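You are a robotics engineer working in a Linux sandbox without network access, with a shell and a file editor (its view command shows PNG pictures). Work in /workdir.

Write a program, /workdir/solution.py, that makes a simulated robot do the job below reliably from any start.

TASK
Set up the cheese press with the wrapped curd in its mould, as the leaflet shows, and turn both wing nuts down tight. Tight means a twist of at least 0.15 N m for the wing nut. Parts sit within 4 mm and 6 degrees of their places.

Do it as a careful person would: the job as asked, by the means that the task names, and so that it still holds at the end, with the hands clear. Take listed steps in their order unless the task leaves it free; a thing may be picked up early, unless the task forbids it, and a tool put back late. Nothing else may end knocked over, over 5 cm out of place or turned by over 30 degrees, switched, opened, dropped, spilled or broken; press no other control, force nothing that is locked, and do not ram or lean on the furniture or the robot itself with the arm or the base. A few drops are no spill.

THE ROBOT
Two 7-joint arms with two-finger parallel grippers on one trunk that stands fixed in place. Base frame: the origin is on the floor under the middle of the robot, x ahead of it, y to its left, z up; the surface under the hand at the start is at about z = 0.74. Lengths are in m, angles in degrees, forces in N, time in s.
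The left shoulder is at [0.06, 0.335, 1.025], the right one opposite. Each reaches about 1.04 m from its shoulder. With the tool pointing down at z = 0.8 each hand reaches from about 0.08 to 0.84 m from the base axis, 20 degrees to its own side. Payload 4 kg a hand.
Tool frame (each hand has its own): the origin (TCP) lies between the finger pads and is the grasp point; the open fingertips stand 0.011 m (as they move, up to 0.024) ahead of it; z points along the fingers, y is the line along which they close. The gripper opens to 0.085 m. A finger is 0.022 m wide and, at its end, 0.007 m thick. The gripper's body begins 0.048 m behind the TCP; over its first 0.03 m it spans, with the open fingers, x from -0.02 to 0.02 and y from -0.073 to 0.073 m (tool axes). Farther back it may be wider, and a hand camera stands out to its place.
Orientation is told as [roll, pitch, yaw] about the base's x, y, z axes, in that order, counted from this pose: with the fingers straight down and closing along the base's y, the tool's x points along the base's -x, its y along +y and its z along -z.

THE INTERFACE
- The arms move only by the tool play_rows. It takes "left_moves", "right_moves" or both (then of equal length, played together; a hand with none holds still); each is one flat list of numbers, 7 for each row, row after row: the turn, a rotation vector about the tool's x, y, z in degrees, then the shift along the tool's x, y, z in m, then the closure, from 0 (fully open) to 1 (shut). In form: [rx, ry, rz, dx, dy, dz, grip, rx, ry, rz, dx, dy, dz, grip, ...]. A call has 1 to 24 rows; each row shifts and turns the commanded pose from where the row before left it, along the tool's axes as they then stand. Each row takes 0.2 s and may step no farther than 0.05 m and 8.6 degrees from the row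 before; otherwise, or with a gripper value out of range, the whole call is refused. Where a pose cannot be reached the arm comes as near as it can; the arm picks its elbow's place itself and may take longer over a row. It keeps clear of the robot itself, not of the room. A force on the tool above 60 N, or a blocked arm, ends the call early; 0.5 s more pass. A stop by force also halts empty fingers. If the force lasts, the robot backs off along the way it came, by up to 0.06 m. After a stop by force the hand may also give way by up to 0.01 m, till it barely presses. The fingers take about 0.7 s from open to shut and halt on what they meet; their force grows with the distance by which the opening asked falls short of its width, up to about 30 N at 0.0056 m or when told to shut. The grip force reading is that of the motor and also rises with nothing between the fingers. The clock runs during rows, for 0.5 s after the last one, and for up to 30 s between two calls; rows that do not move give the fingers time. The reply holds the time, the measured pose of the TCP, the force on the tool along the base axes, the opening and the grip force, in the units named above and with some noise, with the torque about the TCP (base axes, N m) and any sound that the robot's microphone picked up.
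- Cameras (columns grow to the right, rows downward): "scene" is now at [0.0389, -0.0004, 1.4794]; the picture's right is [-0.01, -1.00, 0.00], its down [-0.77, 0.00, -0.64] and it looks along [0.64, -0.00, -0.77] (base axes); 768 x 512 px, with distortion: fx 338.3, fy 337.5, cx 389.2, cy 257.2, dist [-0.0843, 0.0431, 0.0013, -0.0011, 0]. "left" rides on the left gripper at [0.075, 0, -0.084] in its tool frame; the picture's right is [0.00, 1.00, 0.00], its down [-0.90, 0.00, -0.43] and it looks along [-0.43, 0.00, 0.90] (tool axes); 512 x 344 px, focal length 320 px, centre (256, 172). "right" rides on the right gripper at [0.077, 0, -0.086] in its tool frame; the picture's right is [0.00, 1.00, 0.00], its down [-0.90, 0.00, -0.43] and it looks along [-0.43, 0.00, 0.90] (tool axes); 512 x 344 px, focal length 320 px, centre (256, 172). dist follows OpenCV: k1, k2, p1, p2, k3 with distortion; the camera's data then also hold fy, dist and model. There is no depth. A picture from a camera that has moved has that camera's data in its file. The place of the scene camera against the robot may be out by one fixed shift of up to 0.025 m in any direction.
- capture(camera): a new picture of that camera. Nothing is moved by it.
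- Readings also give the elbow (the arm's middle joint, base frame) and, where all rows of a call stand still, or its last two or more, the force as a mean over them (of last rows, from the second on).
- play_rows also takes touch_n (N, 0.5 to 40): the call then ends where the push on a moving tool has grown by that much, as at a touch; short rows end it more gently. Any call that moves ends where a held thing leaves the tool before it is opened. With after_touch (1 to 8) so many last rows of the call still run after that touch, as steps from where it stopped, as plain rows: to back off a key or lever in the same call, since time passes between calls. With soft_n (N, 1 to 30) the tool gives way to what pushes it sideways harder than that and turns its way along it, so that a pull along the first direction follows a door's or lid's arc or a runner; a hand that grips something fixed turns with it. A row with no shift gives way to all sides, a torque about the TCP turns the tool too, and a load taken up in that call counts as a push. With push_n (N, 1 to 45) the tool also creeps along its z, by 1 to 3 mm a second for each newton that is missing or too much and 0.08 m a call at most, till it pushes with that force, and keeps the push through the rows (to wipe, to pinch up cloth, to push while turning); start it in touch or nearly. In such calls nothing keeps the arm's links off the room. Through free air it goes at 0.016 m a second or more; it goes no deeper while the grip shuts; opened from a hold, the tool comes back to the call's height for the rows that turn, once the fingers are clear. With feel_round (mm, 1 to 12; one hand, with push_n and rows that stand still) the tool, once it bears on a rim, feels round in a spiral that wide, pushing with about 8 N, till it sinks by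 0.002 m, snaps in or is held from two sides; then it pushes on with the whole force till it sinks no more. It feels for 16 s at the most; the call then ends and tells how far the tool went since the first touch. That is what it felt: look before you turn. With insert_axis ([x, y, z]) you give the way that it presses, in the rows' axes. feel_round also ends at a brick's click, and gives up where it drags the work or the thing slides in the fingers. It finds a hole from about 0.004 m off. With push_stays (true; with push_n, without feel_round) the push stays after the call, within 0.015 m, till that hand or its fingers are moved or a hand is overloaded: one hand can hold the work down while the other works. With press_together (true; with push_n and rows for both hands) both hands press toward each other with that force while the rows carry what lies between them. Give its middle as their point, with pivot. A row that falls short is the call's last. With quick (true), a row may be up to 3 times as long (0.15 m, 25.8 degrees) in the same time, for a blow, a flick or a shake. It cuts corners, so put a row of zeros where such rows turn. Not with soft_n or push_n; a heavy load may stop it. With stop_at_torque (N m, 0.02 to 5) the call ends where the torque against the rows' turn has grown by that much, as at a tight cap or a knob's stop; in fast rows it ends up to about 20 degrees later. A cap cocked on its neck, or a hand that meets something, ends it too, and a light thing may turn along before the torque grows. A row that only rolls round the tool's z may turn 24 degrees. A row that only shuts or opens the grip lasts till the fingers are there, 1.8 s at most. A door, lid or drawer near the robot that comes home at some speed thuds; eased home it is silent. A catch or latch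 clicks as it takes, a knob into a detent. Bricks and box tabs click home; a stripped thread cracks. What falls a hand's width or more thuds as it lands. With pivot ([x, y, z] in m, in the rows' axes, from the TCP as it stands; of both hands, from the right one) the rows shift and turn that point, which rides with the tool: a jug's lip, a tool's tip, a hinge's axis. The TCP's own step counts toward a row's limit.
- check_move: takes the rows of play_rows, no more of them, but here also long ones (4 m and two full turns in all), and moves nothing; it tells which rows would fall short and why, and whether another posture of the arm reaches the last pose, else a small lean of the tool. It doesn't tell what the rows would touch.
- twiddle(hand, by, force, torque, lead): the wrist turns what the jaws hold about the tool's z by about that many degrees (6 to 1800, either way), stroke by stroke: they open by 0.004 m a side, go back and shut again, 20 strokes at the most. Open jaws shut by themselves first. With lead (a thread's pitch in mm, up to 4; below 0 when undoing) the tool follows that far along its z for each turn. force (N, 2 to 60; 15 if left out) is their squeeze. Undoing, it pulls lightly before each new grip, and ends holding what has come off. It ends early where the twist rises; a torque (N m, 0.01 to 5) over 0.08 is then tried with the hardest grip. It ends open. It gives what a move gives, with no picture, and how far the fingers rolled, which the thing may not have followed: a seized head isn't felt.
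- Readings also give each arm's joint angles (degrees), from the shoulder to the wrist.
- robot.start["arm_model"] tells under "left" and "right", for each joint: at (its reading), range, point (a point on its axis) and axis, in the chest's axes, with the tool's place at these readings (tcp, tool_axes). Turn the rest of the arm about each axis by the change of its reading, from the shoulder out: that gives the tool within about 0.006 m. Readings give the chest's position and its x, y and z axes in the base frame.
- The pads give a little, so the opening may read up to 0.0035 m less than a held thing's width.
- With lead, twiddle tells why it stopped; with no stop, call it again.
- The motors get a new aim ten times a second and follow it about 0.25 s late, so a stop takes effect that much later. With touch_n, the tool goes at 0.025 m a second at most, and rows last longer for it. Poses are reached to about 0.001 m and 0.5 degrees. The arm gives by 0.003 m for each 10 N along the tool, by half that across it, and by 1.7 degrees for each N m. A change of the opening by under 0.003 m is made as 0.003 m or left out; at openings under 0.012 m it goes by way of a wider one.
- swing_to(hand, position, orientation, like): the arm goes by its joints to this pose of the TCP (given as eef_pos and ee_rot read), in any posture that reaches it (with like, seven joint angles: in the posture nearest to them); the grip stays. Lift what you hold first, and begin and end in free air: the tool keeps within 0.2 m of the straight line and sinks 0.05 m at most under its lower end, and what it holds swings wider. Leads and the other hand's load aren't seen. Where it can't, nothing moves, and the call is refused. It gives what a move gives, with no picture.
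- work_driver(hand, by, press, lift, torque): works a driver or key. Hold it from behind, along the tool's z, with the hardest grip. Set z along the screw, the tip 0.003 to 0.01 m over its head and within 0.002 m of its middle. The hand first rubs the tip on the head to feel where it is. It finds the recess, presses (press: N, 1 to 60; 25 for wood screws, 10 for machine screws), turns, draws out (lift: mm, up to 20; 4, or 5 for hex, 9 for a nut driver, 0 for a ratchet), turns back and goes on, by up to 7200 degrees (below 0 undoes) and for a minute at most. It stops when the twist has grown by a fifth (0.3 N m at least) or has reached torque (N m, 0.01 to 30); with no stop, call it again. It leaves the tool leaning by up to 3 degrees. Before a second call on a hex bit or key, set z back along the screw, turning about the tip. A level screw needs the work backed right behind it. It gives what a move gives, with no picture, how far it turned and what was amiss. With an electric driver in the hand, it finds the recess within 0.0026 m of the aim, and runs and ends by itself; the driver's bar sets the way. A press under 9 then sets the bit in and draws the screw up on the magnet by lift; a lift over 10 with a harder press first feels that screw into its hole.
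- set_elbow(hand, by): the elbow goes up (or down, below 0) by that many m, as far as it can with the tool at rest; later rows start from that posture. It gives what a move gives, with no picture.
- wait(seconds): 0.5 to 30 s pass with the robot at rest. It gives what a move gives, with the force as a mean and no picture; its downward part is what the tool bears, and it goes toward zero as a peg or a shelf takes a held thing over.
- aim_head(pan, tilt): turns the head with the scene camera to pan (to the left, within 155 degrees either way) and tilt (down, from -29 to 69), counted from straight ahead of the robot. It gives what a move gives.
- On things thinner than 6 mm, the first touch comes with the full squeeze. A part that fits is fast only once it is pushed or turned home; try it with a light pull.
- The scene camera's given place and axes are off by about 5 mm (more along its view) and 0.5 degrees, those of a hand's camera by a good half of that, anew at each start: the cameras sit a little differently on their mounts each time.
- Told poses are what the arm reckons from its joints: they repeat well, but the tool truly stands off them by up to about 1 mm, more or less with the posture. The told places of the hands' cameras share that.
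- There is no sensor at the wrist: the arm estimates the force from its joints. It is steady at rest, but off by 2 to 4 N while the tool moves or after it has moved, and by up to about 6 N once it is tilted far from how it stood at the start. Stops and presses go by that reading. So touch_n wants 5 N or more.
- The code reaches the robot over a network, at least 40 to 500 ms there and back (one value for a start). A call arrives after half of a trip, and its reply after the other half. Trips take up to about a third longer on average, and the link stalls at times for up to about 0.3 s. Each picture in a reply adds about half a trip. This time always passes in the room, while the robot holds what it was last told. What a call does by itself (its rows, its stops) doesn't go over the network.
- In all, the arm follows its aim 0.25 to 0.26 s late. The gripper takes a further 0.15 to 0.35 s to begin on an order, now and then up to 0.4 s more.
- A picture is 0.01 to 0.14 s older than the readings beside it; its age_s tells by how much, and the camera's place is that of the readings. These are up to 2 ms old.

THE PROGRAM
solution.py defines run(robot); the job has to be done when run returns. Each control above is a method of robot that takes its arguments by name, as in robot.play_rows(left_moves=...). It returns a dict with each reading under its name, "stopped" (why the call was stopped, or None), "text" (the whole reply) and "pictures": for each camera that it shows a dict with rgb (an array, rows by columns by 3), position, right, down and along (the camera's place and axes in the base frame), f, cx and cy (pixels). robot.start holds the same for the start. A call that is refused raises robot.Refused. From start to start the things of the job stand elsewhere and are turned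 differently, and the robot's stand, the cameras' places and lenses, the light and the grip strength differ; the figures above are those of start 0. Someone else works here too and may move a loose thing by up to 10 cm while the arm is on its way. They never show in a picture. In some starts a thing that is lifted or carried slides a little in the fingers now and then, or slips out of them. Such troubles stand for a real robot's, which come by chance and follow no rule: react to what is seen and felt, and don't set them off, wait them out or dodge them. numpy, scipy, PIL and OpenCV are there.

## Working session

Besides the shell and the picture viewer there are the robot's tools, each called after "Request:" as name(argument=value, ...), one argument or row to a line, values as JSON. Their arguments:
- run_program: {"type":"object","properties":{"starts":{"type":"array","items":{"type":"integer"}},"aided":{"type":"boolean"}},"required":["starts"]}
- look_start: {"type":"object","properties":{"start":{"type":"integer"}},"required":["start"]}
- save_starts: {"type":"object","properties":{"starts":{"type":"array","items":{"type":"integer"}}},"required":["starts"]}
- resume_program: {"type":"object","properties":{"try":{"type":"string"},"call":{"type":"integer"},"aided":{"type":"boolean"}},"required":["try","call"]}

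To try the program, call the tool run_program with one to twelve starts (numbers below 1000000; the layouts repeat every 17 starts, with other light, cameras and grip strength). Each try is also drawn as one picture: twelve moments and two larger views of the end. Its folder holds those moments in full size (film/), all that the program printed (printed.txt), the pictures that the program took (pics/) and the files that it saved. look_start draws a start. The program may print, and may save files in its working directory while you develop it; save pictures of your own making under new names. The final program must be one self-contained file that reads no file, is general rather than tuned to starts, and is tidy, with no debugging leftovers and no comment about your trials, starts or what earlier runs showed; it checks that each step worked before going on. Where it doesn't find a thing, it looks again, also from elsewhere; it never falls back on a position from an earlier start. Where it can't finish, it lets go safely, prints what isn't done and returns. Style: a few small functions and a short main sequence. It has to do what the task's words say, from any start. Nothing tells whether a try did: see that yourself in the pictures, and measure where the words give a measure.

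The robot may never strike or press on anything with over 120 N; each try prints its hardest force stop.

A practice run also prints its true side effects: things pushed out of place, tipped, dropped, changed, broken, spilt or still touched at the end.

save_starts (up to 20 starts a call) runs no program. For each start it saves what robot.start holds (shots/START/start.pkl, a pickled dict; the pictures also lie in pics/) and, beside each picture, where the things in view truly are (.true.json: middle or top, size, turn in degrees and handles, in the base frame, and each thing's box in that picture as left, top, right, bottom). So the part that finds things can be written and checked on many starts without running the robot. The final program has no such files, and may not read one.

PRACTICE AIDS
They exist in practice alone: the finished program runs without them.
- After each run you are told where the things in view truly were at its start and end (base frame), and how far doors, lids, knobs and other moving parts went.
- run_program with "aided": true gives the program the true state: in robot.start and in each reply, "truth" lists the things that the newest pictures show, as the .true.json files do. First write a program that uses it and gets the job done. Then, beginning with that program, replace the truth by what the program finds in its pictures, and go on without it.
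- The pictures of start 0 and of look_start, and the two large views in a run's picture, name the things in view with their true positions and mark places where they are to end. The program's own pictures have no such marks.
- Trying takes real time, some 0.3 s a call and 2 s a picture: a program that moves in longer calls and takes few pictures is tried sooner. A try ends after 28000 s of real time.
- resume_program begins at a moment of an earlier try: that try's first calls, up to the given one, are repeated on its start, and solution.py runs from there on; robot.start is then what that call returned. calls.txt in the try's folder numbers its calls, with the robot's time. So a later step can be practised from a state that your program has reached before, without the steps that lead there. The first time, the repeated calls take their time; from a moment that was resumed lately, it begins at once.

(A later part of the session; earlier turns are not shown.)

```bash
cd /workdir && cat src/a_geometry.py src/b_parts.py src/c_vision.py
```

```text
"""Sets up the cheese press and turns both wing nuts down tight.

The parts are modelled as solids whose edges are fitted to the hand cameras' pictures. The press base is
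first set down near the robot, where both hands can work from straight above; the parts then go on in the
leaflet's order. Lengths are in metres, angles in degrees.
"""
import contextlib
import copy
import functools
import itertools

import cv2
import numpy as np
from scipy.spatial.transform import Rotation

MM = 0.001
X, Y, Z = np.eye(3)
SIDES = (-1, 1)
DOWN = np.diag([-1.0, 1.0, -1.0])
OPEN = 85 * MM


class Trouble(Exception):
    """A step did not work."""


# ---------------------------------------------------------------- poses (4 x 4 matrices)

def length(v):
    return np.sqrt(np.einsum('...i,...i', v, v))


def unit(v):
    return v / (length(v)[..., None] + 1e-12)


def pose(position=(0, 0, 0), axes=np.eye(3)):
    T = np.eye(4)
    T[:3, :3], T[:3, 3] = axes, position
    return T


def turn(vector):
    return pose(axes=Rotation.from_rotvec(np.asarray(vector, float), degrees=True).as_matrix())


def turn_of(T):
    return Rotation.from_matrix(T[:3, :3]).as_rotvec(degrees=True)


def inverse(T):
    return np.linalg.inv(T)


def apply(T, points):
    return np.asarray(points) @ T[:3, :3].T + T[:3, 3]


def moved(T, shift=(0, 0, 0), spin=(0, 0, 0)):
    """T shifted, and turned about its own origin, along the base's axes."""
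    return pose(T[:3, 3] + shift, turn(spin)[:3, :3] @ T[:3, :3])


def swing_between(a, b):
    """The smallest rotation vector that takes direction a to direction b."""
    axis = np.cross(a, b)
    return unit(axis + 1e-9 * X) * np.degrees(np.arctan2(length(axis), a @ b))


def tilt(T):
    return length(swing_between(T[:3, 2], Z))


def lean(tool):
    return 180 - tilt(tool)


def raised(T, z):
    return moved(T, max(z - T[2, 3], 0) * Z)


def heading(v):
    return np.degrees(np.arctan2(v[1], v[0]))


def wrap(angle, period=360):
    return (angle + period / 2) % period - period / 2


def upright(T):
    return moved(T, spin=swing_between(T[:3, 2], Z))


def plumb(tool):
    return moved(tool, spin=swing_between(tool[:3, 2], -Z))


def spun_like(goal, T, period):
    """The goal, turned about its own axis by whole periods to come nearest to T."""
    angle = heading((inverse(goal) @ T)[:2, 0])
    return goal @ turn((angle - wrap(angle, period)) * Z)


def hand_down(position, yaw, pitch=0):
    """A tool pose that points down; its camera is on the robot's side at yaw 0 and leads the pitch."""
    return pose(position) @ turn(yaw * Z) @ pose(axes=DOWN) @ turn(pitch * Y)


# ---------------------------------------------------------------- solids

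def line(a, b, step):
    """Points along a line, each with its direction."""
    n = int(length(b - a) / step) + 1
    return np.hstack([a + np.outer((np.arange(n) + 0.5) / n, b - a), np.tile(unit(b - a), (n, 1))])


class Tube:
    """An upright tube, sized in millimetres; without height it is a mere ring."""

    def __init__(self, inner, outer, low, high, x=0, y=0):
        self.inner, self.outer, self.low, self.high = MM * np.array([inner, outer, low, high], float)
        self.axis = MM * np.array([x, y, 0.0])

    @functools.cache
    def rings(self, step):
        found = []
        for radius, z in itertools.product({self.inner, self.outer} - {0}, {self.low, self.high}):
            a = np.linspace(0, 2 * np.pi, int(2 * np.pi * radius / step) + 4, endpoint=False)
            out = np.stack([np.cos(a), np.sin(a), 0 * a], 1)
            found.append(np.hstack([self.axis + radius * out + z * Z, np.cross(Z, out)]))
        return np.vstack(found)

    def edges(self, step, eye):
        found, sight = [self.rings(step)], (eye - self.axis)[:2]
        if self.high > self.low and length(sight) > self.outer:
            for side in (-1, 1):
                a = np.arctan2(sight[1], sight[0]) + side * np.arccos(self.outer / length(sight))
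                foot = self.axis + self.outer * np.array([np.cos(a), np.sin(a), 0])
                found.append(line(foot + self.low * Z, foot + self.high * Z, step))
        return np.vstack(found)

    def distance(self, points):
        r, z = length((points - self.axis)[:, :2]), points[:, 2]
        across = np.maximum(r - self.outer, self.inner - r if self.inner else -1)
        along = np.maximum(z - self.high, self.low - z)
        return np.minimum(np.maximum(across, along), 0) + np.hypot(np.maximum(across, 0), np.maximum(along, 0))

    def hides(self, points, eye, skin):
        p, d = points - self.axis, eye - points + 1e-9
        a, b = (d[:, :2] ** 2).sum(1), (p * d)[:, :2].sum(1)
        root = np.sqrt(np.maximum(b * b - a * ((p[:, :2] ** 2).sum(1) - (self.outer - skin) ** 2), 0))
        faces = np.sort((np.array([[self.low + skin], [self.high - skin]]) - p[:, 2]) / d[:, 2], 0)
        enter = np.maximum(np.maximum((-b - root) / a, faces[0]), 0)
        leave = np.minimum(np.minimum((-b + root) / a, faces[1]), 1)
        widest = np.maximum(*(length((p + t[:, None] * d)[:, :2]) for t in (enter, leave)))
        return (enter < leave) & (widest > self.inner + skin) & (self.high > self.low)


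class Barrel(Tube):
    """A tube with rounded rims, which show only where they are part of its outline."""

    def edges(self, step, eye):
        found = super().edges(step, eye)
        x, y, z = found[:, :3].T
        side_shows = x * (eye[0] - x) + y * (eye[1] - y) > 0
        end_shows = np.where(z > self.low, eye[2] > self.high, eye[2] < self.low)
        return found[(side_shows != end_shows) | (found[:, 5] > 0.5)]


class Prism:
    """A convex outline drawn out along a vector, sized in millimetres."""

    def __init__(self, outline, depth):
        near, depth = MM * np.array(outline, float), MM * np.array(depth, float)
        after = np.roll(near, 1, 0)
        self.lines = [*zip(near, after), *zip(near + depth, after + depth), *zip(near, near + depth)]
        normals = unit(np.vstack([np.cross(after - near, depth), depth, depth]))
        anchors = np.vstack([near, near[0], near[0] + depth])
        self.normals = normals * np.sign(((anchors - near.mean(0) - depth / 2) * normals).sum(1))[:, None]
        self.offsets, self.wires = (self.normals * anchors).sum(1), {}

    def edges(self, step, eye):
        if step not in self.wires:
            self.wires[step] = np.vstack([line(a, b, step) for a, b in self.lines])
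        return self.wires[step]

    def distance(self, points):
        return (points @ self.normals.T - self.offsets).max(1)

    def hides(self, points, eye, skin):
        rate = (eye - points) @ self.normals.T + 1e-12
        t = (self.offsets - skin - points @ self.normals.T) / rate
        return np.where(rate < 0, t, 0).max(1).clip(0) < np.where(rate > 0, t, 1).min(1).clip(max=1)


def box(x0, x1, y0, y1, z0, z1):
    return Prism([(x0, y0, z0), (x1, y0, z0), (x1, y1, z0), (x0, y1, z0)], (0, 0, z1 - z0))


class Body:
    """Solids at a pose."""

    def __init__(self, solids, step=2, T=np.eye(4)):
        self.solids, self.step, self.T = solids, step * MM, T
        self.wire = np.vstack([s.edges(2 * self.step, eye)[:, :3] for s in solids for eye in (X, Y)])
        self.middle = (self.wire.min(0) + self.wire.max(0)) / 2
        self.radius = length(self.wire - self.middle).max()

    @property
    def centre(self):
        return apply(self.T, self.middle)

    def points(self):
        return apply(self.T, self.wire)

    def at(self, T):
        twin = copy.copy(self)
        twin.T = T
        return twin

    def resting(self, T, floor):
        """The pose T, lowered or lifted till the body stands on the floor."""
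        return moved(T, (floor - apply(T, self.wire)[:, 2].min()) * Z)

    def distance(self, points):
        local = apply(inverse(self.T), points)
        return np.min([s.distance(local) for s in self.solids], 0)

    def gap(self, other):
        apart = length(self.centre - other.centre) - self.radius - other.radius
        if apart > 0.03:
            return apart
        return min(self.distance(other.points()).min(), other.distance(self.points()).min())

    def edges(self, eye):
        """Points and directions of all edges and of the outlines that an eye sees of the round sides."""
        found = np.vstack([s.edges(self.step, apply(inverse(self.T), eye)) for s in self.solids])
        return apply(self.T, found[:, :3]), found[:, 3:] @ self.T[:3, :3].T

    def hides(self, points, eye, skin):
        hidden = np.zeros(len(points), bool)
        sight = self.centre - eye
        near = sight @ sight - (unit(points - eye) @ sight) ** 2 < (self.radius + 0.003) ** 2
        if near.any():
            back = inverse(self.T)
            local, eye = apply(back, points[near]), apply(back, eye)
            hidden[near] = np.any([s.hides(local, eye, skin) for s in self.solids], 0)
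        return hidden


def fingertip(opening):
    """How far the fingertips stand ahead of the TCP."""
    return np.sqrt(0.0575 ** 2 - (opening / 2 - 0.0055) ** 2) - 0.033


def pads(opening):
    half, tip = opening / 2 / MM, fingertip(opening) / MM - 0.8
    outline = [(11, 37.3), (11, 3.7), (8.5, 0), (-8.5, 0), (-11, 3.7), (-11, 37.3)]
    return [Prism([(x, s * half, tip - z) for x, z in outline], (0, s * 6.4, 0)) for s in SIDES]


def links(opening):
    half, tip = opening / 2 / MM, fingertip(opening) / MM
    finger = [(half + 8, tip - 4), (half + 14, tip - 10), (half + 22, tip - 38), (half + 8, tip - 38)]
    knuckle = [(half + 9, tip - 40), (half + 27, tip - 40), (max(half + 31, 62), -60), (62, -95), (8, -95)]
    return [Prism([(-x, s * y, z) for y, z in outline], (2 * x, 0, 0))
            for s in SIDES for outline, x in ((finger, 7.5), (knuckle, 19))]


@functools.cache
def gripper(opening):
    """The fingers with the palm, the wrist and the camera."""
    rest = [Tube(0, 40, -140, -63), Tube(0, 50, -340, -140), box(30, 100, -28, 28, -130, -70),
            box(30, 85, -50, 50, -200, -135)]
    return Body(pads(opening) + links(opening) + rest, 3)


# ---------------------------------------------------------------- the parts, each with its origin under its foot

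ROD_X = 78 * MM
WING = [(6.4, 2), (17.7, 8.2), (19.4, 20.7), (14.1, 22.4), (7.1, 14.5)]
SOLIDS = {
    'board': [box(-310, 310, -130, 130, 0, 9), *(box(s * 55, s * 67, -111, -59, 9, 19) for s in SIDES)],
    'base': [box(-104.4, 104.4, -64.2, 64.2, 3, 26), *(Tube(0, 3.5, 26, 164.4, s * 78) for s in SIDES),
             *(Tube(0, 1.9, 26, 34, s * 41.5, t * 41.5) for s in SIDES for t in SIDES),
             *(Tube(0, 1, 0, 3, s * 85, t * 45) for s in SIDES for t in SIDES)],
    'bar': [box(-97.8, 97.8, -15.8, 15.8, 0, 18), *(Tube(0, 4.9, 18, 18, s * 78) for s in SIDES)],
    'dish': [Tube(0, 51, 0, 3.7), Tube(50.1, 54, 1.2, 18), Tube(0, 49.8, 4, 4), Tube(0, 25, 4, 4), Tube(0, 23, 3, 10)],
    'mould': [Tube(26, 29.5, 0, 66)],
    'block': [Tube(8.8, 19.8, 0, 34)],
    'curd': [Tube(0, 20.7, 0, 40.5), Barrel(0, 23.5, 3, 36.3)],
    'follower': [Tube(0, 22, 0, 2), Tube(0, 25, 2, 14), Tube(0, 7.6, 14, 38), Tube(0, 6.3, 38, 40.3)],
    'nut': [Tube(5.2, 9, 0, 16), *(Prism([(s * x, -2.25, z) for x, z in WING], (0, 4.5, 0)) for s in SIDES)],
}
ROUND = ('dish', 'mould', 'block', 'curd', 'follower')

# Log red / green and log green / blue against the table's wood, and their spreads.
HUES = {
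    'board': [(-0.06, -0.05), (0.06, 0.12)], 'base': [(0.11, 0.05), (0.08, 0.25)],
    'bar': [(0.08, 0), (0.1, 0.3)], 'dish': [(-0.18, -0.24), (0.08, 0.1)],
    'mould': [(-0.19, -0.26), (0.08, 0.1)], 'block': [(-0.6, -0.05), (0.2, 0.2)],
    'curd': [(-0.15, -0.1), (0.06, 0.09)], 'follower': [(-0.04, 0.02), (0.06, 0.1)],
    'nut': [(0.08, 1.4), (0.15, 0.6)],
}

# The least share of its edges that has to be borne out for a part to count as seen.
LEAST_MATCH = {'board': 0.2, 'base': 0.35, 'bar': 0.52, 'dish': 0.45, 'mould': 0.42, 'block': 0.42,
               'curd': 0.25, 'follower': 0.35, 'nut': 0.35}

# The tilts at which a loose part can come to rest, the likeliest first.
RESTS = {'board': [0], 'base': [0], 'bar': [0, 90], 'dish': [0, 12, 180], 'mould': [0, 18, 90], 'block': [0, 18, 90],
         'curd': [0, 18, 90], 'follower': [0, 18, 90, 125], 'nut': [90, 0, 135, 180, 45]}

# The height of a part's foot over the base's: seated, where it is let go, and where it begins to enter its place.
HEIGHTS = {'dish': (26, 26, 34), 'mould': (30, 30, 44), 'curd': (36, 78, 96), 'follower': (76, 76, 96),
           'block': (90, 90, 116), 'bar': (124, 124, 164), 'nut': (142, 149, 164)}


class Grip:
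    """A way to hold a part: where the pads sit, the part's width there and the openings to use, in millimetres.

    A low grip is made from straight above, with the fingertips on the surface that the part lies on."""

    def __init__(self, point, yaws, width, wide, squeeze, loose, roll=0, spins=range(0, 360, 15), low=False):
        self.width, self.wide, self.squeeze, self.loose = MM * np.array([width, wide, squeeze, loose])
        self.frames = [hand_down(MM * np.array(point), yaw) @ turn(roll * X) for yaw in yaws]
        self.spins, self.low = [turn(spin * Z) for spin in spins], low

    def tools(self, T):
        """Yields sets of tool poses that hold a part at T alike, each with a cost for how little of the pads bears."""
        pitches = sorted(range(-180, 180, 45 if self.low else 15), key=abs)
        for frame, pitch, short in itertools.product(self.frames, pitches, [0] if self.low else [0, 3, 6]):
            tools = [T @ spin @ frame @ turn(pitch * Y) for spin in self.spins]
            back = pose(((8 - short) * MM - fingertip(self.width)) * Z)
            yield 4 * short, [(plumb(tool) if self.low else tool) @ back for tool in tools if lean(tool) < 40]


# The first grip puts a part in its place; any of them will do to shift it or stand it up.
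HALF_TURNS = (0, 180)
GRIPS = {
    'base': [Grip((78, 0, 130), (90, -90), width=8, wide=40, squeeze=0, loose=30, spins=HALF_TURNS)],
    'bar': [Grip((-17, 0, 10), [0], width=32, wide=52, squeeze=0, loose=45, spins=HALF_TURNS),
            *(Grip((x, 0, 10), (0, 180), width=32, wide=42, squeeze=0, loose=42, spins=HALF_TURNS) for x in (0, 55))],
    'dish': [Grip((52, 0, 14), (90, -90), width=4, wide=20, squeeze=0, loose=20)],
    'mould': [Grip((0, 0, 49), [0], width=59, wide=80, squeeze=54, loose=70)],
    'block': [Grip((0, 0, 24), [0], width=39.5, wide=62, squeeze=34, loose=50)],
    'curd': [Grip((0, 0, 31), [0], width=45, wide=72, squeeze=43.3, loose=56)],
    'follower': [Grip((0, 0, 32), [0], width=16, wide=wide, squeeze=0, loose=24) for wide in (40, 58)],
    'nut': [Grip((0, 0, 12), [0], width=18, wide=30, squeeze=0, loose=30, spins=HALF_TURNS),
            Grip((0, 0, 20.5), [90], width=38.5, wide=48, squeeze=30, loose=54, spins=HALF_TURNS, low=True),
            Grip((0, 0, 9.5), (0, 180), width=19, wide=34, squeeze=0, loose=34, roll=90, spins=HALF_TURNS)],
}


class Part(Body):
    """A part, with how far from the middle of the base its place lies."""

    def __init__(self, kind, offset=0):
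        super().__init__(SOLIDS[kind], {'board': 6, 'base': 3, 'nut': 1}.get(kind, 2))
        self.kind, self.offset, self.seen = kind, offset, LEAST_MATCH[kind]


# ---------------------------------------------------------------- seeing

def slopes(image):
    return [cv2.Sobel(image, -1, *order, scale=1 / 8) for order in ((1, 0), (0, 1))]


class View:
    """A hand camera's picture, ready for fitting."""

    def __init__(self, picture, arm):
        self.arm, self.f, self.middle = arm, picture['f'], np.array([picture['cx'], picture['cy']]) - 0.5
        self.told = pose(apply(arm.T, arm.mount), np.transpose([picture[k] for k in ('right', 'down', 'along')]))
        self.pads, self.links = Body(pads(arm.width), 2, arm.T), Body(links(arm.width), 10, arm.T)
        red, green, blue = cv2.split(cv2.GaussianBlur(np.float32(picture['rgb']), (0, 0), 0.8) + 6)
        self.level = (red + green) / 2
        self.image = cv2.merge([self.level, 2 * (red - green), 2 * (green - blue)])
        self.slopes = slopes(self.image)
        self.faint = 0.01 + np.median(np.hypot(*map(length, self.slopes)) / self.level)
        self.hue = np.log(cv2.merge([red / green, green / blue]))
        self.wood = np.median(self.hue[self.level > 0.5 * np.median(self.level)], 0)

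    @property
    def T(self):
        return self.told @ self.arm.lens

    def project(self, points):
        local = apply(inverse(self.T), points)
        return self.middle + self.f * local[..., :2] / np.maximum(local[..., 2:], 0.01)

    def ground(self, pixels, z):
        """Where the pixels' rays meet a level."""
        rays = np.c_[(pixels - self.middle) / self.f, np.ones(len(pixels))] @ self.T[:3, :3].T
        return self.T[:3, 3] + rays * (z - self.T[2, 3]) / rays[:, 2:]

    def shows(self, points, bodies=()):
        """Which of the points lie in the picture with nothing in front of them."""
        eye = self.T[:3, 3]
        seen = (np.abs(self.project(points) - self.middle) < self.middle - 3).all(1)
        for body in {self.pads, self.links, *bodies}:
            seen[seen] = ~body.hides(points[seen], eye, (0.15 if body in bodies else -0.8) * MM)
        return seen

    def read(self, image, pixels):
        return cv2.remap(image, np.float32(pixels), None, cv2.INTER_CUBIC, borderMode=cv2.BORDER_REPLICATE)

    def edge_marks(self, body, others, offsets):
        """Looks across each visible edge point of the body for edges in the picture.

        Returns the points, how each moves its edge in the picture, and the edges found at the offsets."""
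        points, directions = body.edges(self.T[:3, 3])
        seen = self.shows(points, [body, *others])
        points, directions = points[seen], directions[seen]
        pixels = self.project(points)
        along = self.project(points + 1e-4 * directions) - pixels
        across = unit(along)[:, ::-1] * (1, -1)
        rates = np.stack([((self.project(points + 1e-4 * e) - pixels) * across).sum(1) for e in (X, Y, Z)], 1) / 1e-4
        keep = length(along) > 0.35e-4 * length(rates)
        points, pixels, across, rates = points[keep], pixels[keep], across[keep], rates[keep]
        if not keep.any():
            return points, rates, np.zeros((0, len(offsets)), np.float32)
        pixels = pixels[:, None] + offsets[:, None] * across[:, None]
        dx, dy, level = (self.read(image, pixels) for image in (*self.slopes, self.level))
        nx, ny = np.float32(across.T[:, :, None, None])
        rise, slant = length(dx * nx + dy * ny), length(dx * ny - dy * nx)
        peak = np.pad((rise[:, 1:-1] > rise[:, :-2]) & (rise[:, 1:-1] >= rise[:, 2:]), ((0, 0), (1, 1)))
        strength = (np.maximum(rise - 1.5 * slant, 0) / level) ** 2
        return points, rates, peak * strength / (strength + self.faint ** 2)


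def freedom(shift, spin, axes=np.eye(3)):
    """The motions a fit may make: columns of one standard deviation, from millimetres and degrees."""
    spread = np.r_[MM * np.broadcast_to(shift, 3), np.broadcast_to(spin, 3)]
    return (np.kron(np.eye(2), axes) * spread)[:, spread > 0]


def twist_rates(points, rates, origin):
    return np.hstack([rates, np.radians(np.cross(points - origin, rates))])


def best_motion(rates, marks, offsets, start, scale, blur, search):
    """The motion that lays the model's edges on the marks: a random search, then weighted least squares."""
    motion = np.zeros(rates.shape[1])
    if search:
        table = cv2.GaussianBlur(marks, (0, 1), 2 * blur) * 5 * blur
        table = np.minimum(table, 1)
        random, rows = np.random.default_rng(0), np.arange(len(rates))[::1 + len(rates) // 400]
        for spread in scale * np.array([1, 0.4, 0.15]):
            trials = motion + spread * random.normal(size=(1200, len(motion))) * (np.arange(1200) > 0)[:, None]
            cells = np.rint(2 * (trials @ rates[rows].T - offsets[0])).astype(int).clip(0, len(offsets) - 1)
            motion = trials[np.argmax(table[rows, cells].mean(1) - 0.004 * ((trials + start) ** 2).sum(1))]
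    for width in blur * np.linspace(1.2, 0.8, 8):
        pull = marks * np.exp(-0.5 * ((offsets - (rates @ motion)[:, None]) / width) ** 2)
        weight = 0.2 / blur ** 2 * pull.sum(1) / (pull.sum(1) + 0.3)
        wanted = pull @ offsets / (pull.sum(1) + 1e-9)
        motion = np.linalg.solve(rates.T * weight @ rates + np.eye(len(motion)), rates.T @ (weight * wanted) - start)
    return motion


def fit(bodies, views, motions, scene=(), arms=()):
    """Moves the bodies as one till their edges match the views, and adjusts the cameras of the arms named."""
    lens_motions, lead = freedom([3, 3, 6], 0.4), [*bodies, views[0].pads][0]
    total = np.zeros(motions.shape[1] + 6 * len(arms))
    targets = [*itertools.product(views, bodies), *((view, view.pads) for view in views if view.arm in arms)]
    stray = np.abs(motions[:3]).max(initial=3 * MM * len(arms)) + np.radians(motions[3:].max(initial=0)) * lead.radius
    reach = stray * max(view.f / length(view.T[:3, 3] - lead.centre) for view in views)
    for scale in (1, 0.4, 0.15, 0.05):
        count = int(4 * reach * scale + 8)
        offsets = np.arange(-count, count + 1, dtype=np.float32) / 2
        rates, marks, centre = [], [], lead.centre
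        for view, target in targets:
            points, rate, mark = view.edge_marks(target, scene, offsets)
            own = twist_rates(points, rate, centre) @ motions * (target in bodies)
            lens = -twist_rates(points, rate, view.T[:3, 3]) @ np.kron(np.eye(2), view.T[:3, :3]) @ lens_motions
            rates.append(np.hstack([own] + [lens * (arm is view.arm) for arm in arms]))
            marks.append(mark)
        rates, marks = np.vstack(rates), np.vstack(marks)
        if len(marks) < 20:
            return 0.0
        motion = best_motion(rates, marks, offsets, total, scale, max(0.9, reach * scale / 8), scale > 0.1)
        total += motion
        twist = motions @ motion[:motions.shape[1]]
        for body in bodies:
            body.T = pose(centre + twist[:3]) @ turn(twist[3:]) @ pose(-centre) @ body.T
        for arm, change in zip(arms, motion[motions.shape[1]:].reshape(-1, 6) @ lens_motions.T):
            arm.lens = arm.lens @ pose(change[:3]) @ turn(change[3:])
    return match(targets, scene)


def best_fit(part, view, trials, scene):
    """Fits a part from each trial's pose, with its motions and handicap; keeps the best and returns its match."""
    results = []
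    for part.T, motions, handicap in trials:
        results.append((fit([part], [view], motions, scene) - handicap, part.T))
    quality, part.T = max(results, key=lambda result: result[0])
    return quality


def support(targets, scene):
    """How well each visible edge point is borne out, over pairs of a view and a body, and which way it faces."""
    offsets = np.arange(-4, 5, dtype=np.float32) / 2
    _, rates, marks = map(np.vstack, zip(*(view.edge_marks(body, scene, offsets) for view, body in targets)))
    return (marks * np.exp(-0.5 * (offsets / 1.2) ** 2)).max(1), unit(rates[:, :2])


def match(targets, scene):
    """The share of the visible edges that is borne out."""
    borne, _ = support(targets, scene)
    return float(borne.sum() / (len(borne) + 10))
```

```bash
cd /workdir && cat src/d_search.py src/e_arm.py
```

```text
# ---------------------------------------------------------------- finding

CELL = 1.5 * MM


def flat_maps(views, corners, z, others=()):
    """Edges (as doubled angles) and hues that the views agree on over a level grid, where nothing hides it."""
    x, y = (np.arange(a, b, CELL) for a, b in np.transpose(corners))
    total = np.zeros((len(y), len(x), 5), np.float32)
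    coarse = np.stack(np.meshgrid(x[2::4], y[2::4], z - 6 * MM), -1)[:, :, 0]
    for view in views:
        pixels = view.middle + [(a, b) for a in (-50, 50) for b in (-50, 50)]
        cells = (view.ground(pixels, z)[:, :2] - (x[0], y[0])) / CELL
        warp = cv2.getPerspectiveTransform(np.float32(pixels), np.float32(cells))
        image, hue = (cv2.warpPerspective(layer, warp, (len(x), len(y))) for layer in (view.image, view.hue))
        hue -= view.arm.wood
        seen = np.float32(view.shows(coarse.reshape(-1, 3), others)).reshape(coarse.shape[:2])
        weight = cv2.erode(seen, np.ones((3, 3))) * unit(view.T[:3, 3] - coarse)[..., 2] ** 4
        weight = cv2.resize(np.float32(weight), (len(x), len(y)))
        dx, dy = slopes(image)
        xx, yy, xy = (np.einsum('ijk,ijk->ij', a, b) for a, b in ((dx, dx), (dy, dy), (dx, dy)))
        scale = weight / (xx + yy + (2.5 * view.faint * image[..., 0]) ** 2 + 1e-6)
        total += cv2.merge([(yy - xx) * scale, -2 * xy * scale, hue[..., 0] * weight, hue[..., 1] * weight, weight])
    total /= total[..., 4:] + 0.01
    return total[..., :2], total[..., 2:4]


def top_edges(body):
    """The edges that a body shows from above at the height where most of them lie, as complex numbers."""
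    eye = body.centre + 2 * Z
    points, directions = body.edges(eye)
    seen = ~body.hides(points, eye, 0.15 * MM) & (np.abs(directions[:, 2]) < 0.7)
    height = np.sort(points[seen, 2])[seen.sum() // 2]
    seen &= np.abs(points[:, 2] - height) < 0.007
    return points[seen, :2] @ [1, 1j], unit(directions[seen, :2]) @ [1, 1j], height


def scan(kind, rest, floor, views, corners, others):
    """Yields likely poses of a part that rests with this tilt on a floor, each with its score and the
    share of its face that has the part's colour."""
    body = Body(SOLIDS[kind], 1)
    body.T = body.resting(turn(rest * X), floor)
    period = 360 if rest % 180 else 1 if kind in ROUND else 180
    places, directions, height = top_edges(body)
    edges, hues = flat_maps(views, corners, height, others)
    tint = np.exp(-0.5 * (((hues - HUES[kind][0]) / HUES[kind][1]) ** 2).sum(2), dtype=np.float32)
    half = int(np.abs(places).max() / CELL) + 2
    best = np.zeros((*tint.shape, 3))
    for yaw in np.arange(0, period, np.degrees(7 * MM / body.radius)):
        spin = np.exp(1j * np.radians(yaw))
        cells = half + np.int32(np.rint(np.c_[(places * spin).real, (places * spin).imag] / CELL))
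        outline = np.zeros((2 * half + 1,) * 2, np.complex64)
        np.add.at(outline, (cells[:, 1], cells[:, 0]), (directions * spin) ** 2 / len(places))
        face = cv2.fillConvexPoly(np.zeros(outline.shape), cv2.convexHull(cells), 1)
        along, diagonal, share = (cv2.filter2D(layer, -1, stencil, borderType=cv2.BORDER_CONSTANT) for layer, stencil in (
            (edges[..., 0], outline.real), (edges[..., 1], outline.imag), (tint, face / face.sum())))
        score = (along + diagonal) * (0.05 + share)
        better = score > best[..., 0]
        best[better] = np.c_[score[better], share[better], np.full(better.sum(), yaw)]
    score, share, yaw = cv2.split(best)
    for i, j in zip(*np.nonzero((score == cv2.dilate(score, np.ones((15, 15)))) & (score > 0.2 * score.max()))):
        yield score[i, j], share[i, j], pose([*(corners[0] + CELL * np.array([j, i])), 0]) @ turn(yaw[i, j] * Z) @ body.T


def buried(part, others):
    """The share of a part that lies well within other bodies; all of it where its twin is known to be."""
    points = part.points() + 5 * MM * Z
    inside = np.zeros(len(points), bool)
    for other in others:
        twins = part.solids is other.solids and length(part.centre - other.centre) < 0.025
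        inside |= twins or other.distance(points) < -0.5 * MM
    return inside.mean()


def refine(part, views, scene, reaches=(4, 2)):
    """Fits a part whose pose is roughly known, taking it as upright where it nearly is; returns the match."""
    for reach in reaches:
        spin = np.degrees(reach * MM / part.radius)
        quality = fit([part], views, freedom(min(reach, part.radius / MM / 4), min(spin, 15)), scene)
    free = part.T
    if tilt(free) < 6:
        part.T = upright(free)
        level = fit([part], views, freedom(2, (0, 0, np.degrees(MM / part.radius))), scene)
        if level > quality - 0.03:
            return level
    part.T = free
    return quality


def weakest_match(part, views, scene):
    """The match of the edges that face the worst way: poor where a part merely lies along some other edge."""
    borne, facing = support([(view, part) for view in views], scene)
    weights = (facing @ [np.cos(np.arange(12) * np.pi / 12), np.sin(np.arange(12) * np.pi / 12)]) ** 2
    return (borne @ weights / (weights.sum(0) + 5)).min()


def guesses(part, floors, views, areas, others):
    """Yields poses to fit a part from, each with a handicap and the fit's reaches.

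    First comes the last known pose, then what the views suggest for each way of resting, and then poses
    tumbled at random about those, for a part that has come to lie aslant."""
    seeds, chance = [part.T], np.random.default_rng(0)
    yield part.T, 0, (4, 2)
    for corners, (rank, rest) in itertools.product(areas, enumerate(RESTS[part.kind])):
        likely = sorted((found for floor in floors for found in scan(part.kind, rest, floor, views, corners, others)),
                        key=lambda found: -found[0])[:30]
        likely = [found for found in likely if buried(part.at(found[2]), others) < 0.3][:5]
        seeds += [T for _, _, T in likely[:1 if rank else 5]]
        for score, share, T in likely:
            if score > 0.4 * likely[0][0]:
                yield T, max(0.25 - 1.25 * share, 0) + 0.03 * (rank > 0), (4, 2)
    for T in 3 * seeds:
        centre, spin = part.at(T).centre, min(np.degrees(0.02 / part.radius), 50) * np.array([1, 1, 0.5])
        tumble = pose(chance.normal(centre, 0.08 * part.radius)) @ turn(chance.normal(0, spin)) @ pose(-centre)
        yield tumble @ T, 0.06, (16, 16, 4, 2)


def search(part, floors, views, areas, scene, doubt):
    """Puts the part where it matches the views best, clear of the rest of the scene; returns the match.

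    The search goes on while the match is within the doubt of too poor. Unseen, the part stays where it was."""
    others = [body for body in scene if body is not part]
    best, place = part.seen, part.T
    for part.T, handicap, reaches in guesses(part, floors, views, areas, others):
        quality = min(refine(part, views, scene, reaches), weakest_match(part, views, scene) + 0.06)
        if (quality := quality - handicap - 1.5 * buried(part, others)) > best:
            best, place = quality, part.T
        if best > part.seen + doubt:
            break
    part.T = place
    return best


# ---------------------------------------------------------------- the arms

EASY_POSTURE = np.array([0, 45, -40, 90, 35, 60, 0.0])
JOINT_LIMITS = np.array([(-160, 160), (5, 115), (-160, 160), (15, 140), (-160, 160), (15, 110), (-150, 150)])


class Arm:
    """An arm with its gripper, its camera and the part that it holds."""

    def __init__(self, robot, side):
        self.robot, self.side, self.name = robot, side, 'left' if side > 0 else 'right'
        model = robot.start['arm_model'][self.name]
        chest = pose(robot.start['chest position'], np.transpose(robot.start['chest axes']))
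        self.zero, self.pivots = np.array(model['at']), apply(chest, model['point'])
        self.axes = unit(np.array(model['axis']) @ chest[:3, :3].T)
        self.tool = chest @ pose(model['tcp'], np.transpose(model['tool_axes']))
        self.lens, self.wood, self.opening, self.wall = np.eye(4), np.zeros(2), OPEN, 0.52
        self.load = self.hold = self.grip = None
        self.note(robot.start)
        self.mount = apply(inverse(self.T), robot.start['pictures'][self.name]['position'])

    def note(self, reply):
        """Takes the readings from a reply; returns why its call was stopped, if it was."""
        keys = 'eef_pos', 'ee_rot', 'gripper_width', 'gripper_force', 'joint angles', 'elbow'
        position, angles, self.width, self.squeeze, self.joints, self.elbow = (reply[f'{self.name}_{k}'] for k in keys)
        self.T = pose(position, Rotation.from_euler('xyz', angles, degrees=True).as_matrix() @ DOWN)
        if self.load:
            self.load.T = self.T @ self.hold
        return reply['stopped']

    def chain(self, joints):
        """The joints' points and axes, and the tool's pose."""
        T, points, axes = np.eye(4), [], []
        spins = Rotation.from_rotvec(self.axes * (joints - self.zero)[:, None], degrees=True).as_matrix()
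        for pivot, axis, spin in zip(self.pivots, self.axes, spins):
            points.append(apply(T, pivot))
            axes.append(T[:3, :3] @ axis)
            T = T @ pose(pivot - spin @ pivot, spin)
        return np.array(points), np.array(axes), T @ self.tool

    def posture(self, T):
        """Joint angles for a tool pose with the elbow up and out, and by how much they miss it."""
        joints = EASY_POSTURE.copy()
        for _ in range(20):
            points, axes, tool = self.chain(joints)
            miss = np.r_[T[:3, 3] - tool[:3, 3], 0.3 * np.radians(swing_between(tool[:3, 2], T[:3, 2]))]
            if length(miss) < MM:
                break
            rates = np.hstack([np.cross(axes, tool[:3, 3] - points), 0.3 * axes]) * (np.arange(7) != 2)[:, None]
            change = np.degrees(np.linalg.solve(rates @ rates.T + 1e-4 * np.eye(7), rates @ miss))
            joints += change * min(1, 25 / np.abs(change).max())
        joints[6] = wrap(joints[6] + self.side * turn_of(inverse(tool) @ T)[2])
        return joints, length(miss)

    def strain(self, T):
        """A cost for coming near the joints' limits, or near the wall with the elbow."""
        joints, miss = self.posture(T)
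        spare = np.minimum(joints - JOINT_LIMITS[:, 0], JOINT_LIMITS[:, 1] - joints)
        if miss > MM or spare.min() < 0:
            return np.inf
        return np.maximum(20 - spare, 0).sum() + 300 * max(self.chain(joints)[0][3, 1] - self.wall + 0.1, 0)

    def wound(self, T=None):
        """How far the wrist is rolled clockwise from the middle of its range, now or at a pose."""
        return self.side * (self.joints if T is None else self.posture(T)[0])[6]

    def route(self, start, end, stride):
        """Poses along a straight way, rolling the way round that the wrist's range allows."""
        shift, swing = end[:3, 3] - start[:3, 3], swing_between(start[:3, 2], end[:3, 2])
        roll = turn_of(inverse(moved(start, spin=swing)) @ end)[2]
        if length(shift) > 0.05 or np.hypot(roll, length(swing)) > 5:
            roll += 360 * round((self.wound(end) - self.wound() - roll) / 360)
        count = int(max(length(shift) / stride, np.hypot(length(swing), roll) / 8)) + 1
        return [moved(start, k * shift, k * swing) @ turn(k * roll * Z) for k in np.linspace(0, 1, count + 1)]

    def moves(self, poses):
        steps = [inverse(a) @ b for a, b in zip(poses, poses[1:])]
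        rows = [[*turn_of(step), *step[:3, 3], 1 - self.opening / OPEN] for step in steps]
        return {f'{self.name}_moves': np.ravel(rows).tolist()}

    def play(self, poses, **options):
        """Moves through the poses, with the elbow kept off the wall on the left; returns why it stopped early."""
        while len(poses) > 1:
            if self.elbow[1] > self.wall - 0.13:
                self.note(self.robot.set_elbow(hand=self.name, by=0.2))
            count = int(np.clip((self.wall - 0.08 - self.elbow[1]) / 0.035, 2, 24))
            if stopped := self.note(self.robot.play_rows(**self.moves(poses[:count + 1]), **options)):
                return stopped
            poses = poses[count:]

    def go(self, T, within=2 * MM):
        """Moves straight to a pose through free air."""
        for _ in range(3):
            miss = inverse(self.T) @ T
            if length(miss[:3, 3]) + 0.08 * np.radians(length(turn_of(miss))) < within:
                return
            poses = self.route(self.T, T, 0.03)
            if len(poses) > 3 and 'fall short' in self.robot.check_move(**self.moves(thinned(poses)))['text']:
                raise Trouble('a pose is out of reach')
            if stopped := self.play(poses):
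                raise Trouble(stopped)
        if length(self.T[:3, 3] - T[:3, 3]) > 4 * MM:
            raise Trouble('the hand did not arrive')

    def lower(self, T, touch=6):
        """Creeps to a pose or till the hand meets something; returns how far above the pose it ends."""
        while True:
            start = self.T[2, 3]
            stopped = self.play(self.route(self.T, T, 3 * MM), touch_n=touch)
            above, progress = self.T[2, 3] - T[2, 3], start - self.T[2, 3]
            if not stopped or above < 4 * MM or progress < 2.5 * MM:
                return above

    def twist(self, angle, lead=0.0, **options):
        """Rolls the hand clockwise and advances it by a thread's lead for each turn."""
        angles = np.linspace(0, angle, int(abs(angle) / 8.4) + 2)
        return self.play([self.T @ pose(a / 360 * lead * Z) @ turn(a * Z) for a in angles], **options)

    def jaw(self, opening):
        if opening != self.opening:
            self.opening = opening
            if self.play([self.T, self.T]):
                self.play([self.T, self.T])

    def holds(self):
        return abs(self.width - self.grip.width) < min(4 * MM, 0.7 * self.grip.width)

    def clasp(self, grip):
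        """Shuts the fingers, a little further each time if a soft thing gives way; tells whether they hold it."""
        self.grip = grip
        for extra in (0, 0.8 * MM, 1.6 * MM) if grip.squeeze else [0]:
            self.jaw(grip.width + 5 * MM if grip.squeeze else min(grip.loose, grip.wide))
            self.jaw(grip.squeeze - extra)
            self.settle()
            if self.holds() and self.squeeze > 1.7:
                return True
        return False

    def home(self):
        return hand_down((0.52, min(0.4 * self.side, self.wall - 0.15), 1.03), 180)

    def awkward(self):
        return np.abs(self.posture(self.T)[0] - self.joints)[:6].max() > 60

    def unfold(self):
        """Lifts the hand and swings the arm by its joints into the easy posture."""
        self.play(self.route(self.T, raised(self.T, 1.03), 0.03))
        T = moved(self.home(), 0.03 * Z, -90 * self.side * Z)
        angles = Rotation.from_matrix(T[:3, :3] @ DOWN).as_euler('xyz', degrees=True)
        self.note(self.robot.swing_to(hand=self.name, position=T[:3, 3].tolist(), orientation=angles.tolist(),
                                      like=self.posture(T)[0].tolist()))

    def settle(self):
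        self.note(self.robot.wait(seconds=0.5))

    def look(self):
        self.settle()
        return View(self.robot.capture(camera=self.name)['pictures'][self.name], self)


def thinned(poses):
    """No more of the poses than one call takes."""
    return [poses[round(i)] for i in np.linspace(0, len(poses) - 1, min(len(poses), 25))]
```

```bash
cd /workdir && cat src/f_bench.py src/g_plan.py
```

```text
# ---------------------------------------------------------------- the work bench

TABLE_Z = 0.74
TABLE_CORNERS = np.array([(0.2, -0.6), (0.98, 0.6)])
CAMERA_AXIS = np.array([-0.43, 0, 0.9])

# Where the hand must not go, from the board, and how far that may lie back: the leaflet behind the board,
# other things beyond its right end and the wall beyond its left.
FENCES = [(Prism([(-350, 145, 0), (-350, 225, 280), (-350, 500, 280), (-350, 500, 0)], (700, 0, 0)), 0.16 * Y),
          (box(400, 800, -200, 500, 0, 110), 0.12 * X), (box(-800, -570, -500, 500, 0, 600), -0.02 * X)]


def cheapest(options, surcharge, budget=np.inf):
    """The best of (cost, option) pairs once a surcharge that is slow to work out is added, with its total."""
    choice = None
    for cost, option in sorted(options, key=lambda pair: pair[0]):
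        if cost >= budget:
            break
        cost += surcharge(option)
        if cost < budget:
            budget, choice = cost, option
    return budget, choice


def around(part, margin):
    """The corners of a square about a part."""
    return part.centre[:2] + (part.radius + margin) * np.array([[-1], [1]])


class Bench:
    """What is known of the board, the parts and the press so far, and the arm that is at work."""

    def __init__(self, robot):
        self.arms = {side: Arm(robot, side) for side in SIDES}
        self.arm, self.board = self.arms[1], Part('board')
        self.fences = {Body([solid], 30): give for solid, give in FENCES}
        self.nuts = [Part('nut', side * ROD_X) for side in SIDES]
        self.parts = [*map(Part, ('base', 'dish', 'mould', 'curd', 'follower', 'block', 'bar')), *self.nuts]
        table = Body([box(0, 1500, -1000, 1000, -50, 0)], 60, pose(TABLE_Z * Z))
        self.scene = [self.board, table, *self.fences, *self.parts]
        self.base, self.press, self.tight, self.overview = self.parts[0], [], [], []
        self.chance, self.mishaps = np.random.default_rng(0), (Trouble, robot.Refused)

    def seat(self, part, height):
        """A part's pose in the press at a height over the base's foot: on what carries it, erring to the middle."""
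        T, aside = self.base.T @ pose([part.offset, 0, height]), np.zeros(3)
        for support in self.press:
            if part.kind in ROUND and support.kind in ('dish', 'mould', 'follower') and support is not part:
                aside = (support.T - T)[:3, 3] * (1, 1, 0)
        return moved(T, aside - min(0.3 * length(aside), 0.5 * MM) * unit(aside))

    def height(self, part):
        return part.T[2, 3] - self.base.T[2, 3]

    # Moving about

    def room(self, T, opening, spare=None):
        """The least gap from the hand at T, and from its load, to everything else."""
        arm = self.arm
        moving = [gripper(opening).at(T)] + ([arm.load.at(T @ arm.hold)] if arm.load else [])
        return min(a.gap(b) for a in moving for b in self.scene if b not in (spare, arm.load))

    def travel(self, T):
        """Goes up, across and down to a pose, no higher than it takes to clear what stands in the way."""
        arm = self.arm
        for margin, z in itertools.product((0.012, 0), np.arange(min(arm.T[2, 3], T[2, 3]), 1.2, 0.01)):
            way = arm.route(raised(arm.T, z), raised(T, z), 0.015)
            if all(self.room(step, arm.opening) > margin for step in way):
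                break
        else:
            raise Trouble('the way is blocked')
        for stop in (way[0], way[-1], T):
            arm.go(stop)

    def park(self):
        arm = self.arm
        try:
            self.travel(arm.home())
            if arm.awkward():
                raise Trouble('the arm is folded awkwardly')
        except Trouble:
            arm.unfold()
            self.travel(arm.home())
        arm.jaw(OPEN)

    def use(self, side):
        """Changes to the arm on that side, and has it take its own measure of the press."""
        if self.arm.side != side:
            self.park()
            self.arm = self.arms[side]
            if self.press:
                self.check_press()

    # Looking

    def survey(self):
        """Looks over the table with both hands' cameras and finds the loose parts."""
        self.overview = []
        for side in (self.arm.side, -self.arm.side):
            self.arm, views = self.arms[side], []
            for y, pitch in ((0.34, 7), (0.34, 25), (0.17, 25), (0.17, 7), (0, 7), (0, 25)):
                self.travel(hand_down((0.52, side * y, 1.32), 180, pitch) @ pose(0.31 * Z))
                self.arm.jaw(OPEN)
                views.append(self.arm.look())
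            fit([], views, freedom(0, 0), arms=[self.arm])
            self.arm.wood = np.median([view.wood for view in views], 0)
            self.overview += views
            self.park()
        self.find_all()
        if self.press:
            self.check_press()

    def find_all(self):
        board = self.board
        if search(board, [TABLE_Z], self.overview, [TABLE_CORNERS], [], 0.2) <= board.seen:
            raise Trouble('the parts board was not found')
        fit([board], self.overview, freedom(2, (0, 0, 0.3)), arms=list(self.arms.values()))
        board.T = board.resting(spun_like(upright(board.T), turn(-90 * Z), 180), TABLE_Z)
        self.arms[1].wall = board.T[1, 3] + 0.6
        self.set_fences()
        loose = sorted((part for part in self.parts if part not in self.press), key=lambda part: -part.radius)
        for done, part in enumerate(loose, 1):
            known = [body for body in self.scene if body not in loose[done:]]
            areas = [around(part, 0.1), TABLE_CORNERS] if part.T[2, 3] > 0 else [TABLE_CORNERS]
            self.seek(part, TABLE_Z + MM * np.array([4, 19]), self.overview, areas, known, 0.15)
        self.set_fences()

    def seek(self, part, floors, views, areas, scene, doubt):
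        """Searches for a part, also behind the fences if it is not plainly seen; tells whether it was seen."""
        quality = search(part, floors, views, areas, scene, doubt)
        if quality < part.seen + doubt:
            quality = search(part, floors, views, areas, [body for body in scene if body not in self.fences], doubt)
        return quality > part.seen

    def set_fences(self):
        """Sets each fence as near the board as the parts allow."""
        for fence, give in self.fences.items():
            for share in np.linspace(0, 1, 17):
                fence.T = self.board.T @ pose(share * give)
                if min(fence.gap(part) for part in self.parts) > 0.005:
                    break

    def look_at(self, body, yaws):
        """Close pictures of a body's place, with the hand turned to each of the yaws."""
        arm, views = self.arm, []
        outward = unit(np.cross(body.centre - arm.pivots[1], Z))
        for yaw in sorted(yaws, reverse=arm.wound() < 0):
            options = []
            for slant, back in itertools.product((0, 15, -15, 30, -30, 45), (0, 0.04, 0.08)):
                T = turn(slant * outward) @ hand_down((0, 0, 0), arm.side * yaw)
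                eye = arm.mount + (0.15 + 0.9 * body.radius + back) * CAMERA_AXIS
                options.append((abs(slant) + 500 * back, pose(body.centre) @ T @ pose(-eye)))
            _, T = cheapest(options, lambda T: arm.strain(T) if self.room(T, OPEN) > 0.02 else np.inf)
            if T is not None:
                self.travel(T)
                arm.jaw(OPEN)
                views.append(arm.look())
        if not views:
            raise Trouble(f'the {body.kind} is out of sight')
        return views

    def locate(self, part):
        """Measures a loose part from close by, following it where it has been moved."""
        floors = {TABLE_Z + MM * z for z in (0, 9, 19, 28, *HEIGHTS.get(part.kind, ())[:2])}
        for _ in range(3):
            aim = part.centre
            views = self.look_at(part, np.array([30, 120, 210]) + self.chance.uniform(-10, 10))
            if not self.seek(part, floors, views, [around(part, 0.02), around(part, 0.12)], self.scene, 0.25):
                break
            self.set_fences()
            if length(part.centre - aim) < 0.03:
                fit([self.board], views, freedom((2, 2, 0), (0, 0, 0.2)), self.scene)
                return
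        raise Trouble(f'the {part.kind} was not found')

    def check_press(self):
        """Measures the press from all round, and with it the camera; returns the views."""
        base, arm = self.base, self.arm
        for least in (0.6, 0.45):
            lens, views = arm.lens, self.look_at(base, (10, 85, 160, 235))
            places = [inverse(base.T) @ part.T for part in self.press]
            found = (fit(self.press, views, freedom((5, 5, 2), (0, 0, 2)), self.scene) > 0.3
                     and fit([base], views, freedom(2, (0, 0, 0.5)), self.scene, [arm]) > least)
            if not found:
                arm.lens, last = lens, base.T
                self.locate(base)
                base.T = base.resting(spun_like(upright(base.T), last, 180), TABLE_Z)
            for part, place in zip(self.press[1:], places[1:]):
                part.T = base.T @ place
                if found and fit([part], views, freedom(1.5, 1), self.scene) < 0.6:
                    part.T = base.T @ place
            if found:
                return views
        raise Trouble('the press was not found')

    def follow_press(self, view, motions=freedom((0.7, 0.7, 0), (0, 0, 0.25))):
        if fit(self.press, [view], motions, self.scene) < 0.3:
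            raise Trouble('the press is no longer where it was')

    def check_hold(self, view):
        """Measures how the load lies in the fingers, where it may have slid."""
        arm, load = self.arm, self.arm.load
        motions = freedom((3, 1, 3), (2, 5, 2), arm.T[:3, :3])
        trials = [(load.T, scale * motions, 0.015 * scale) for scale in (0.4, 1, 2.5)]
        if best_fit(load, view, trials, self.scene) < load.seen or not arm.holds() or arm.squeeze < 0.5:
            raise Trouble(f'the {load.kind} has slipped')
        arm.hold = inverse(arm.T) @ load.T


# ---------------------------------------------------------------- planning

def effort(bench, T, openings, part):
    """A cost for working at a pose: joints near their limits, fingers near other things."""
    cost = bench.arm.strain(T) + bench.arm.strain(moved(T, 0.05 * Z))
    for lift, wanted in ((3 * MM, 4 * MM), (12 * MM, 12 * MM)):
        if cost < np.inf:
            gap = min(bench.room(moved(T, lift * Z), opening, part) for opening in openings)
            cost += 60 * max(0, 1 - gap / wanted) if gap > 0.5 * MM else np.inf
    return cost + bench.chance.uniform(0, 3)


def fits(part, grip, T):
    """Whether the fingers can come down round a part and shut on it."""
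    return (all(gripper(grip.wide).at(moved(T, lift * MM * Z)).gap(part) > 0.5 * MM for lift in (0, 8, 16, 24))
            and gripper(grip.width).at(T).gap(part) > -2 * MM)


def plan(bench, part, grips, ends):
    """The easiest grip, with the tool's poses for taking the part and for leaving it at one of the ends."""
    least, way = np.inf, None
    for rank, grip in enumerate(grips):
        def taking(T):
            return effort(bench, T, (grip.wide, grip.width), part) if fits(part, grip, T) else np.inf

        def leaving(T):
            return effort(bench, T, (grip.loose, grip.width), part)

        for cost, tools in grip.tools(part.T):
            cost, start = cheapest([(cost + 20 * rank + 2 * lean(T), T) for T in tools], taking, least)
            if start is not None:
                cost, end = cheapest([(cost + more, T) for more, T in ends(inverse(part.T) @ start)], leaving, least)
                if end is not None:
                    least, way = cost, (grip, start, end)
    return way


def plan_shove(bench, part):
    """The tool's poses at the start and the end of a push with the shut fingers.

    The push is made low down, but broadside and near the top for a bar on its edge, which is to fall flat."""
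    options, points, others = [], part.points(), [body for body in bench.scene if body is not part]
    topple = part.kind == 'bar' and abs(tilt(part.T) - 90) < 30
    foot, best, reach = points[:, 2].min(), 0.024 if topple else 0.003, 0.03 if topple else 0.025 + 0.35 * part.radius
    halo = np.c_[points[:, :2] + 0.016 * unit((points - part.centre)[:, :2]), np.full(len(points), foot + 5 * MM)]
    for yaw, side in itertools.product(heading(part.T[:, 0]) + np.arange(0, 360, 30), SIDES):
        way = side * turn(yaw * Z)[:3, 0]
        back = ((part.centre - points) @ way).max() + 0.016
        crowd = np.mean([np.min([other.distance(halo + share * reach * way) for other in others], 0) < 0
                         for share in (0.4, 0.9)])
        aslant = abs(wrap(yaw - heading(part.T[:, 0]), 90)) * (part.kind == 'bar')
        for height in (0.003, 0.012, 0.024):
            start = hand_down((*(part.centre - back * way)[:2], foot + height + fingertip(0)), yaw)
            cost = 300 * crowd + 3 * aslant + 3000 * (topple * back + abs(height - best))
            options.append((cost, (start, moved(start, reach * way + best / 3 * Z))))
    _, ends = cheapest(options, lambda ends: sum(effort(bench, moved(T, -2 * MM * Z), [0], part) for T in ends))
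    if not ends:
        raise Trouble(f'the {part.kind} cannot be reached')
    return ends


def on_press(bench, part):
    """The ends that put a part in its place."""
    seat = bench.seat(part, HEIGHTS[part.kind][1] * MM)
    spins = [turn(spin * Z) for spin in range(0, 360, 180 if part.kind == 'bar' else 15)]
    return lambda tool: [(2 * lean(T), T) for T in (seat @ spin @ tool for spin in spins) if lean(T) < 35]


def on_board(bench, part):
    """The ends that leave a part on a free spot of the board.

    It is to stand upright if that can be done, else to lie so that the wrist can take it either way round."""
    side = bench.arm.side
    spots = apply(bench.board.T, [(x, y, 9 * MM) for x in (-0.2, -0.12, 0, 0.12, 0.2) for y in (-0.08, 0, 0.06)])
    gaps = np.min([other.distance(points) for other in bench.parts if other is not part
                   for points in (spots, spots + 0.025 * Z)] + [bench.board.distance(spots + 0.015 * Z) * 10], 0)
    costs = 1000 * np.maximum(part.radius + 0.03 - gaps, 0) + 50 * length(spots - (0.52, 0.12 * side, 0.75))

    def ends(tool):
        for yaw, pitch in itertools.product(range(0, 360, 30), range(-75, 76, 15)):
            T = hand_down((0, 0, 0), yaw, pitch) @ inverse(tool)
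            off, lying = abs(wrap(tilt(T), 90)), round(tilt(T) / 90) * (200 + abs(wrap(yaw - 45 * side, 180)))
            for i in np.argsort(costs)[:3] if off < 33 else ():
                rest = part.resting(moved(T, spots[i] - part.at(T).centre), spots[i, 2])
                yield costs[i] + 0.7 * abs(pitch) + 3 * off + lying, rest @ tool
    return ends


def near_robot(bench, base):
    """The ends that leave the base on bare table before the board."""
    spots = []
    for x, y in itertools.product(np.arange(-0.14, 0.15, 0.02), (-0.23, -0.245, -0.26, -0.275)):
        T = bench.board.T @ pose([x, y, 0])
        gap = min(base.at(T).gap(other) for other in bench.parts[1:])
        cost = 300 * abs(T[1, 3] - 0.03) + 300 * abs(y + 0.26) + 2000 * max(0.05 - gap, 0)
        spots.append((cost, T))
    _, spot = cheapest(spots, lambda T: 300 * clutter(bench, T[:3, 3]))
    return lambda tool: [(lean(T), T) for T in (spot @ turn(spin * Z) @ tool for spin in HALF_TURNS)]


def clutter(bench, spot):
    """The share of the base's footprint round a spot that does not look like the table's wood."""
    _, hues = flat_maps(bench.overview, spot[:2] + np.outer(SIDES, (0.08, 0.12)), spot[2], [bench.base])
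    return np.mean(length(hues) > 0.2)
```

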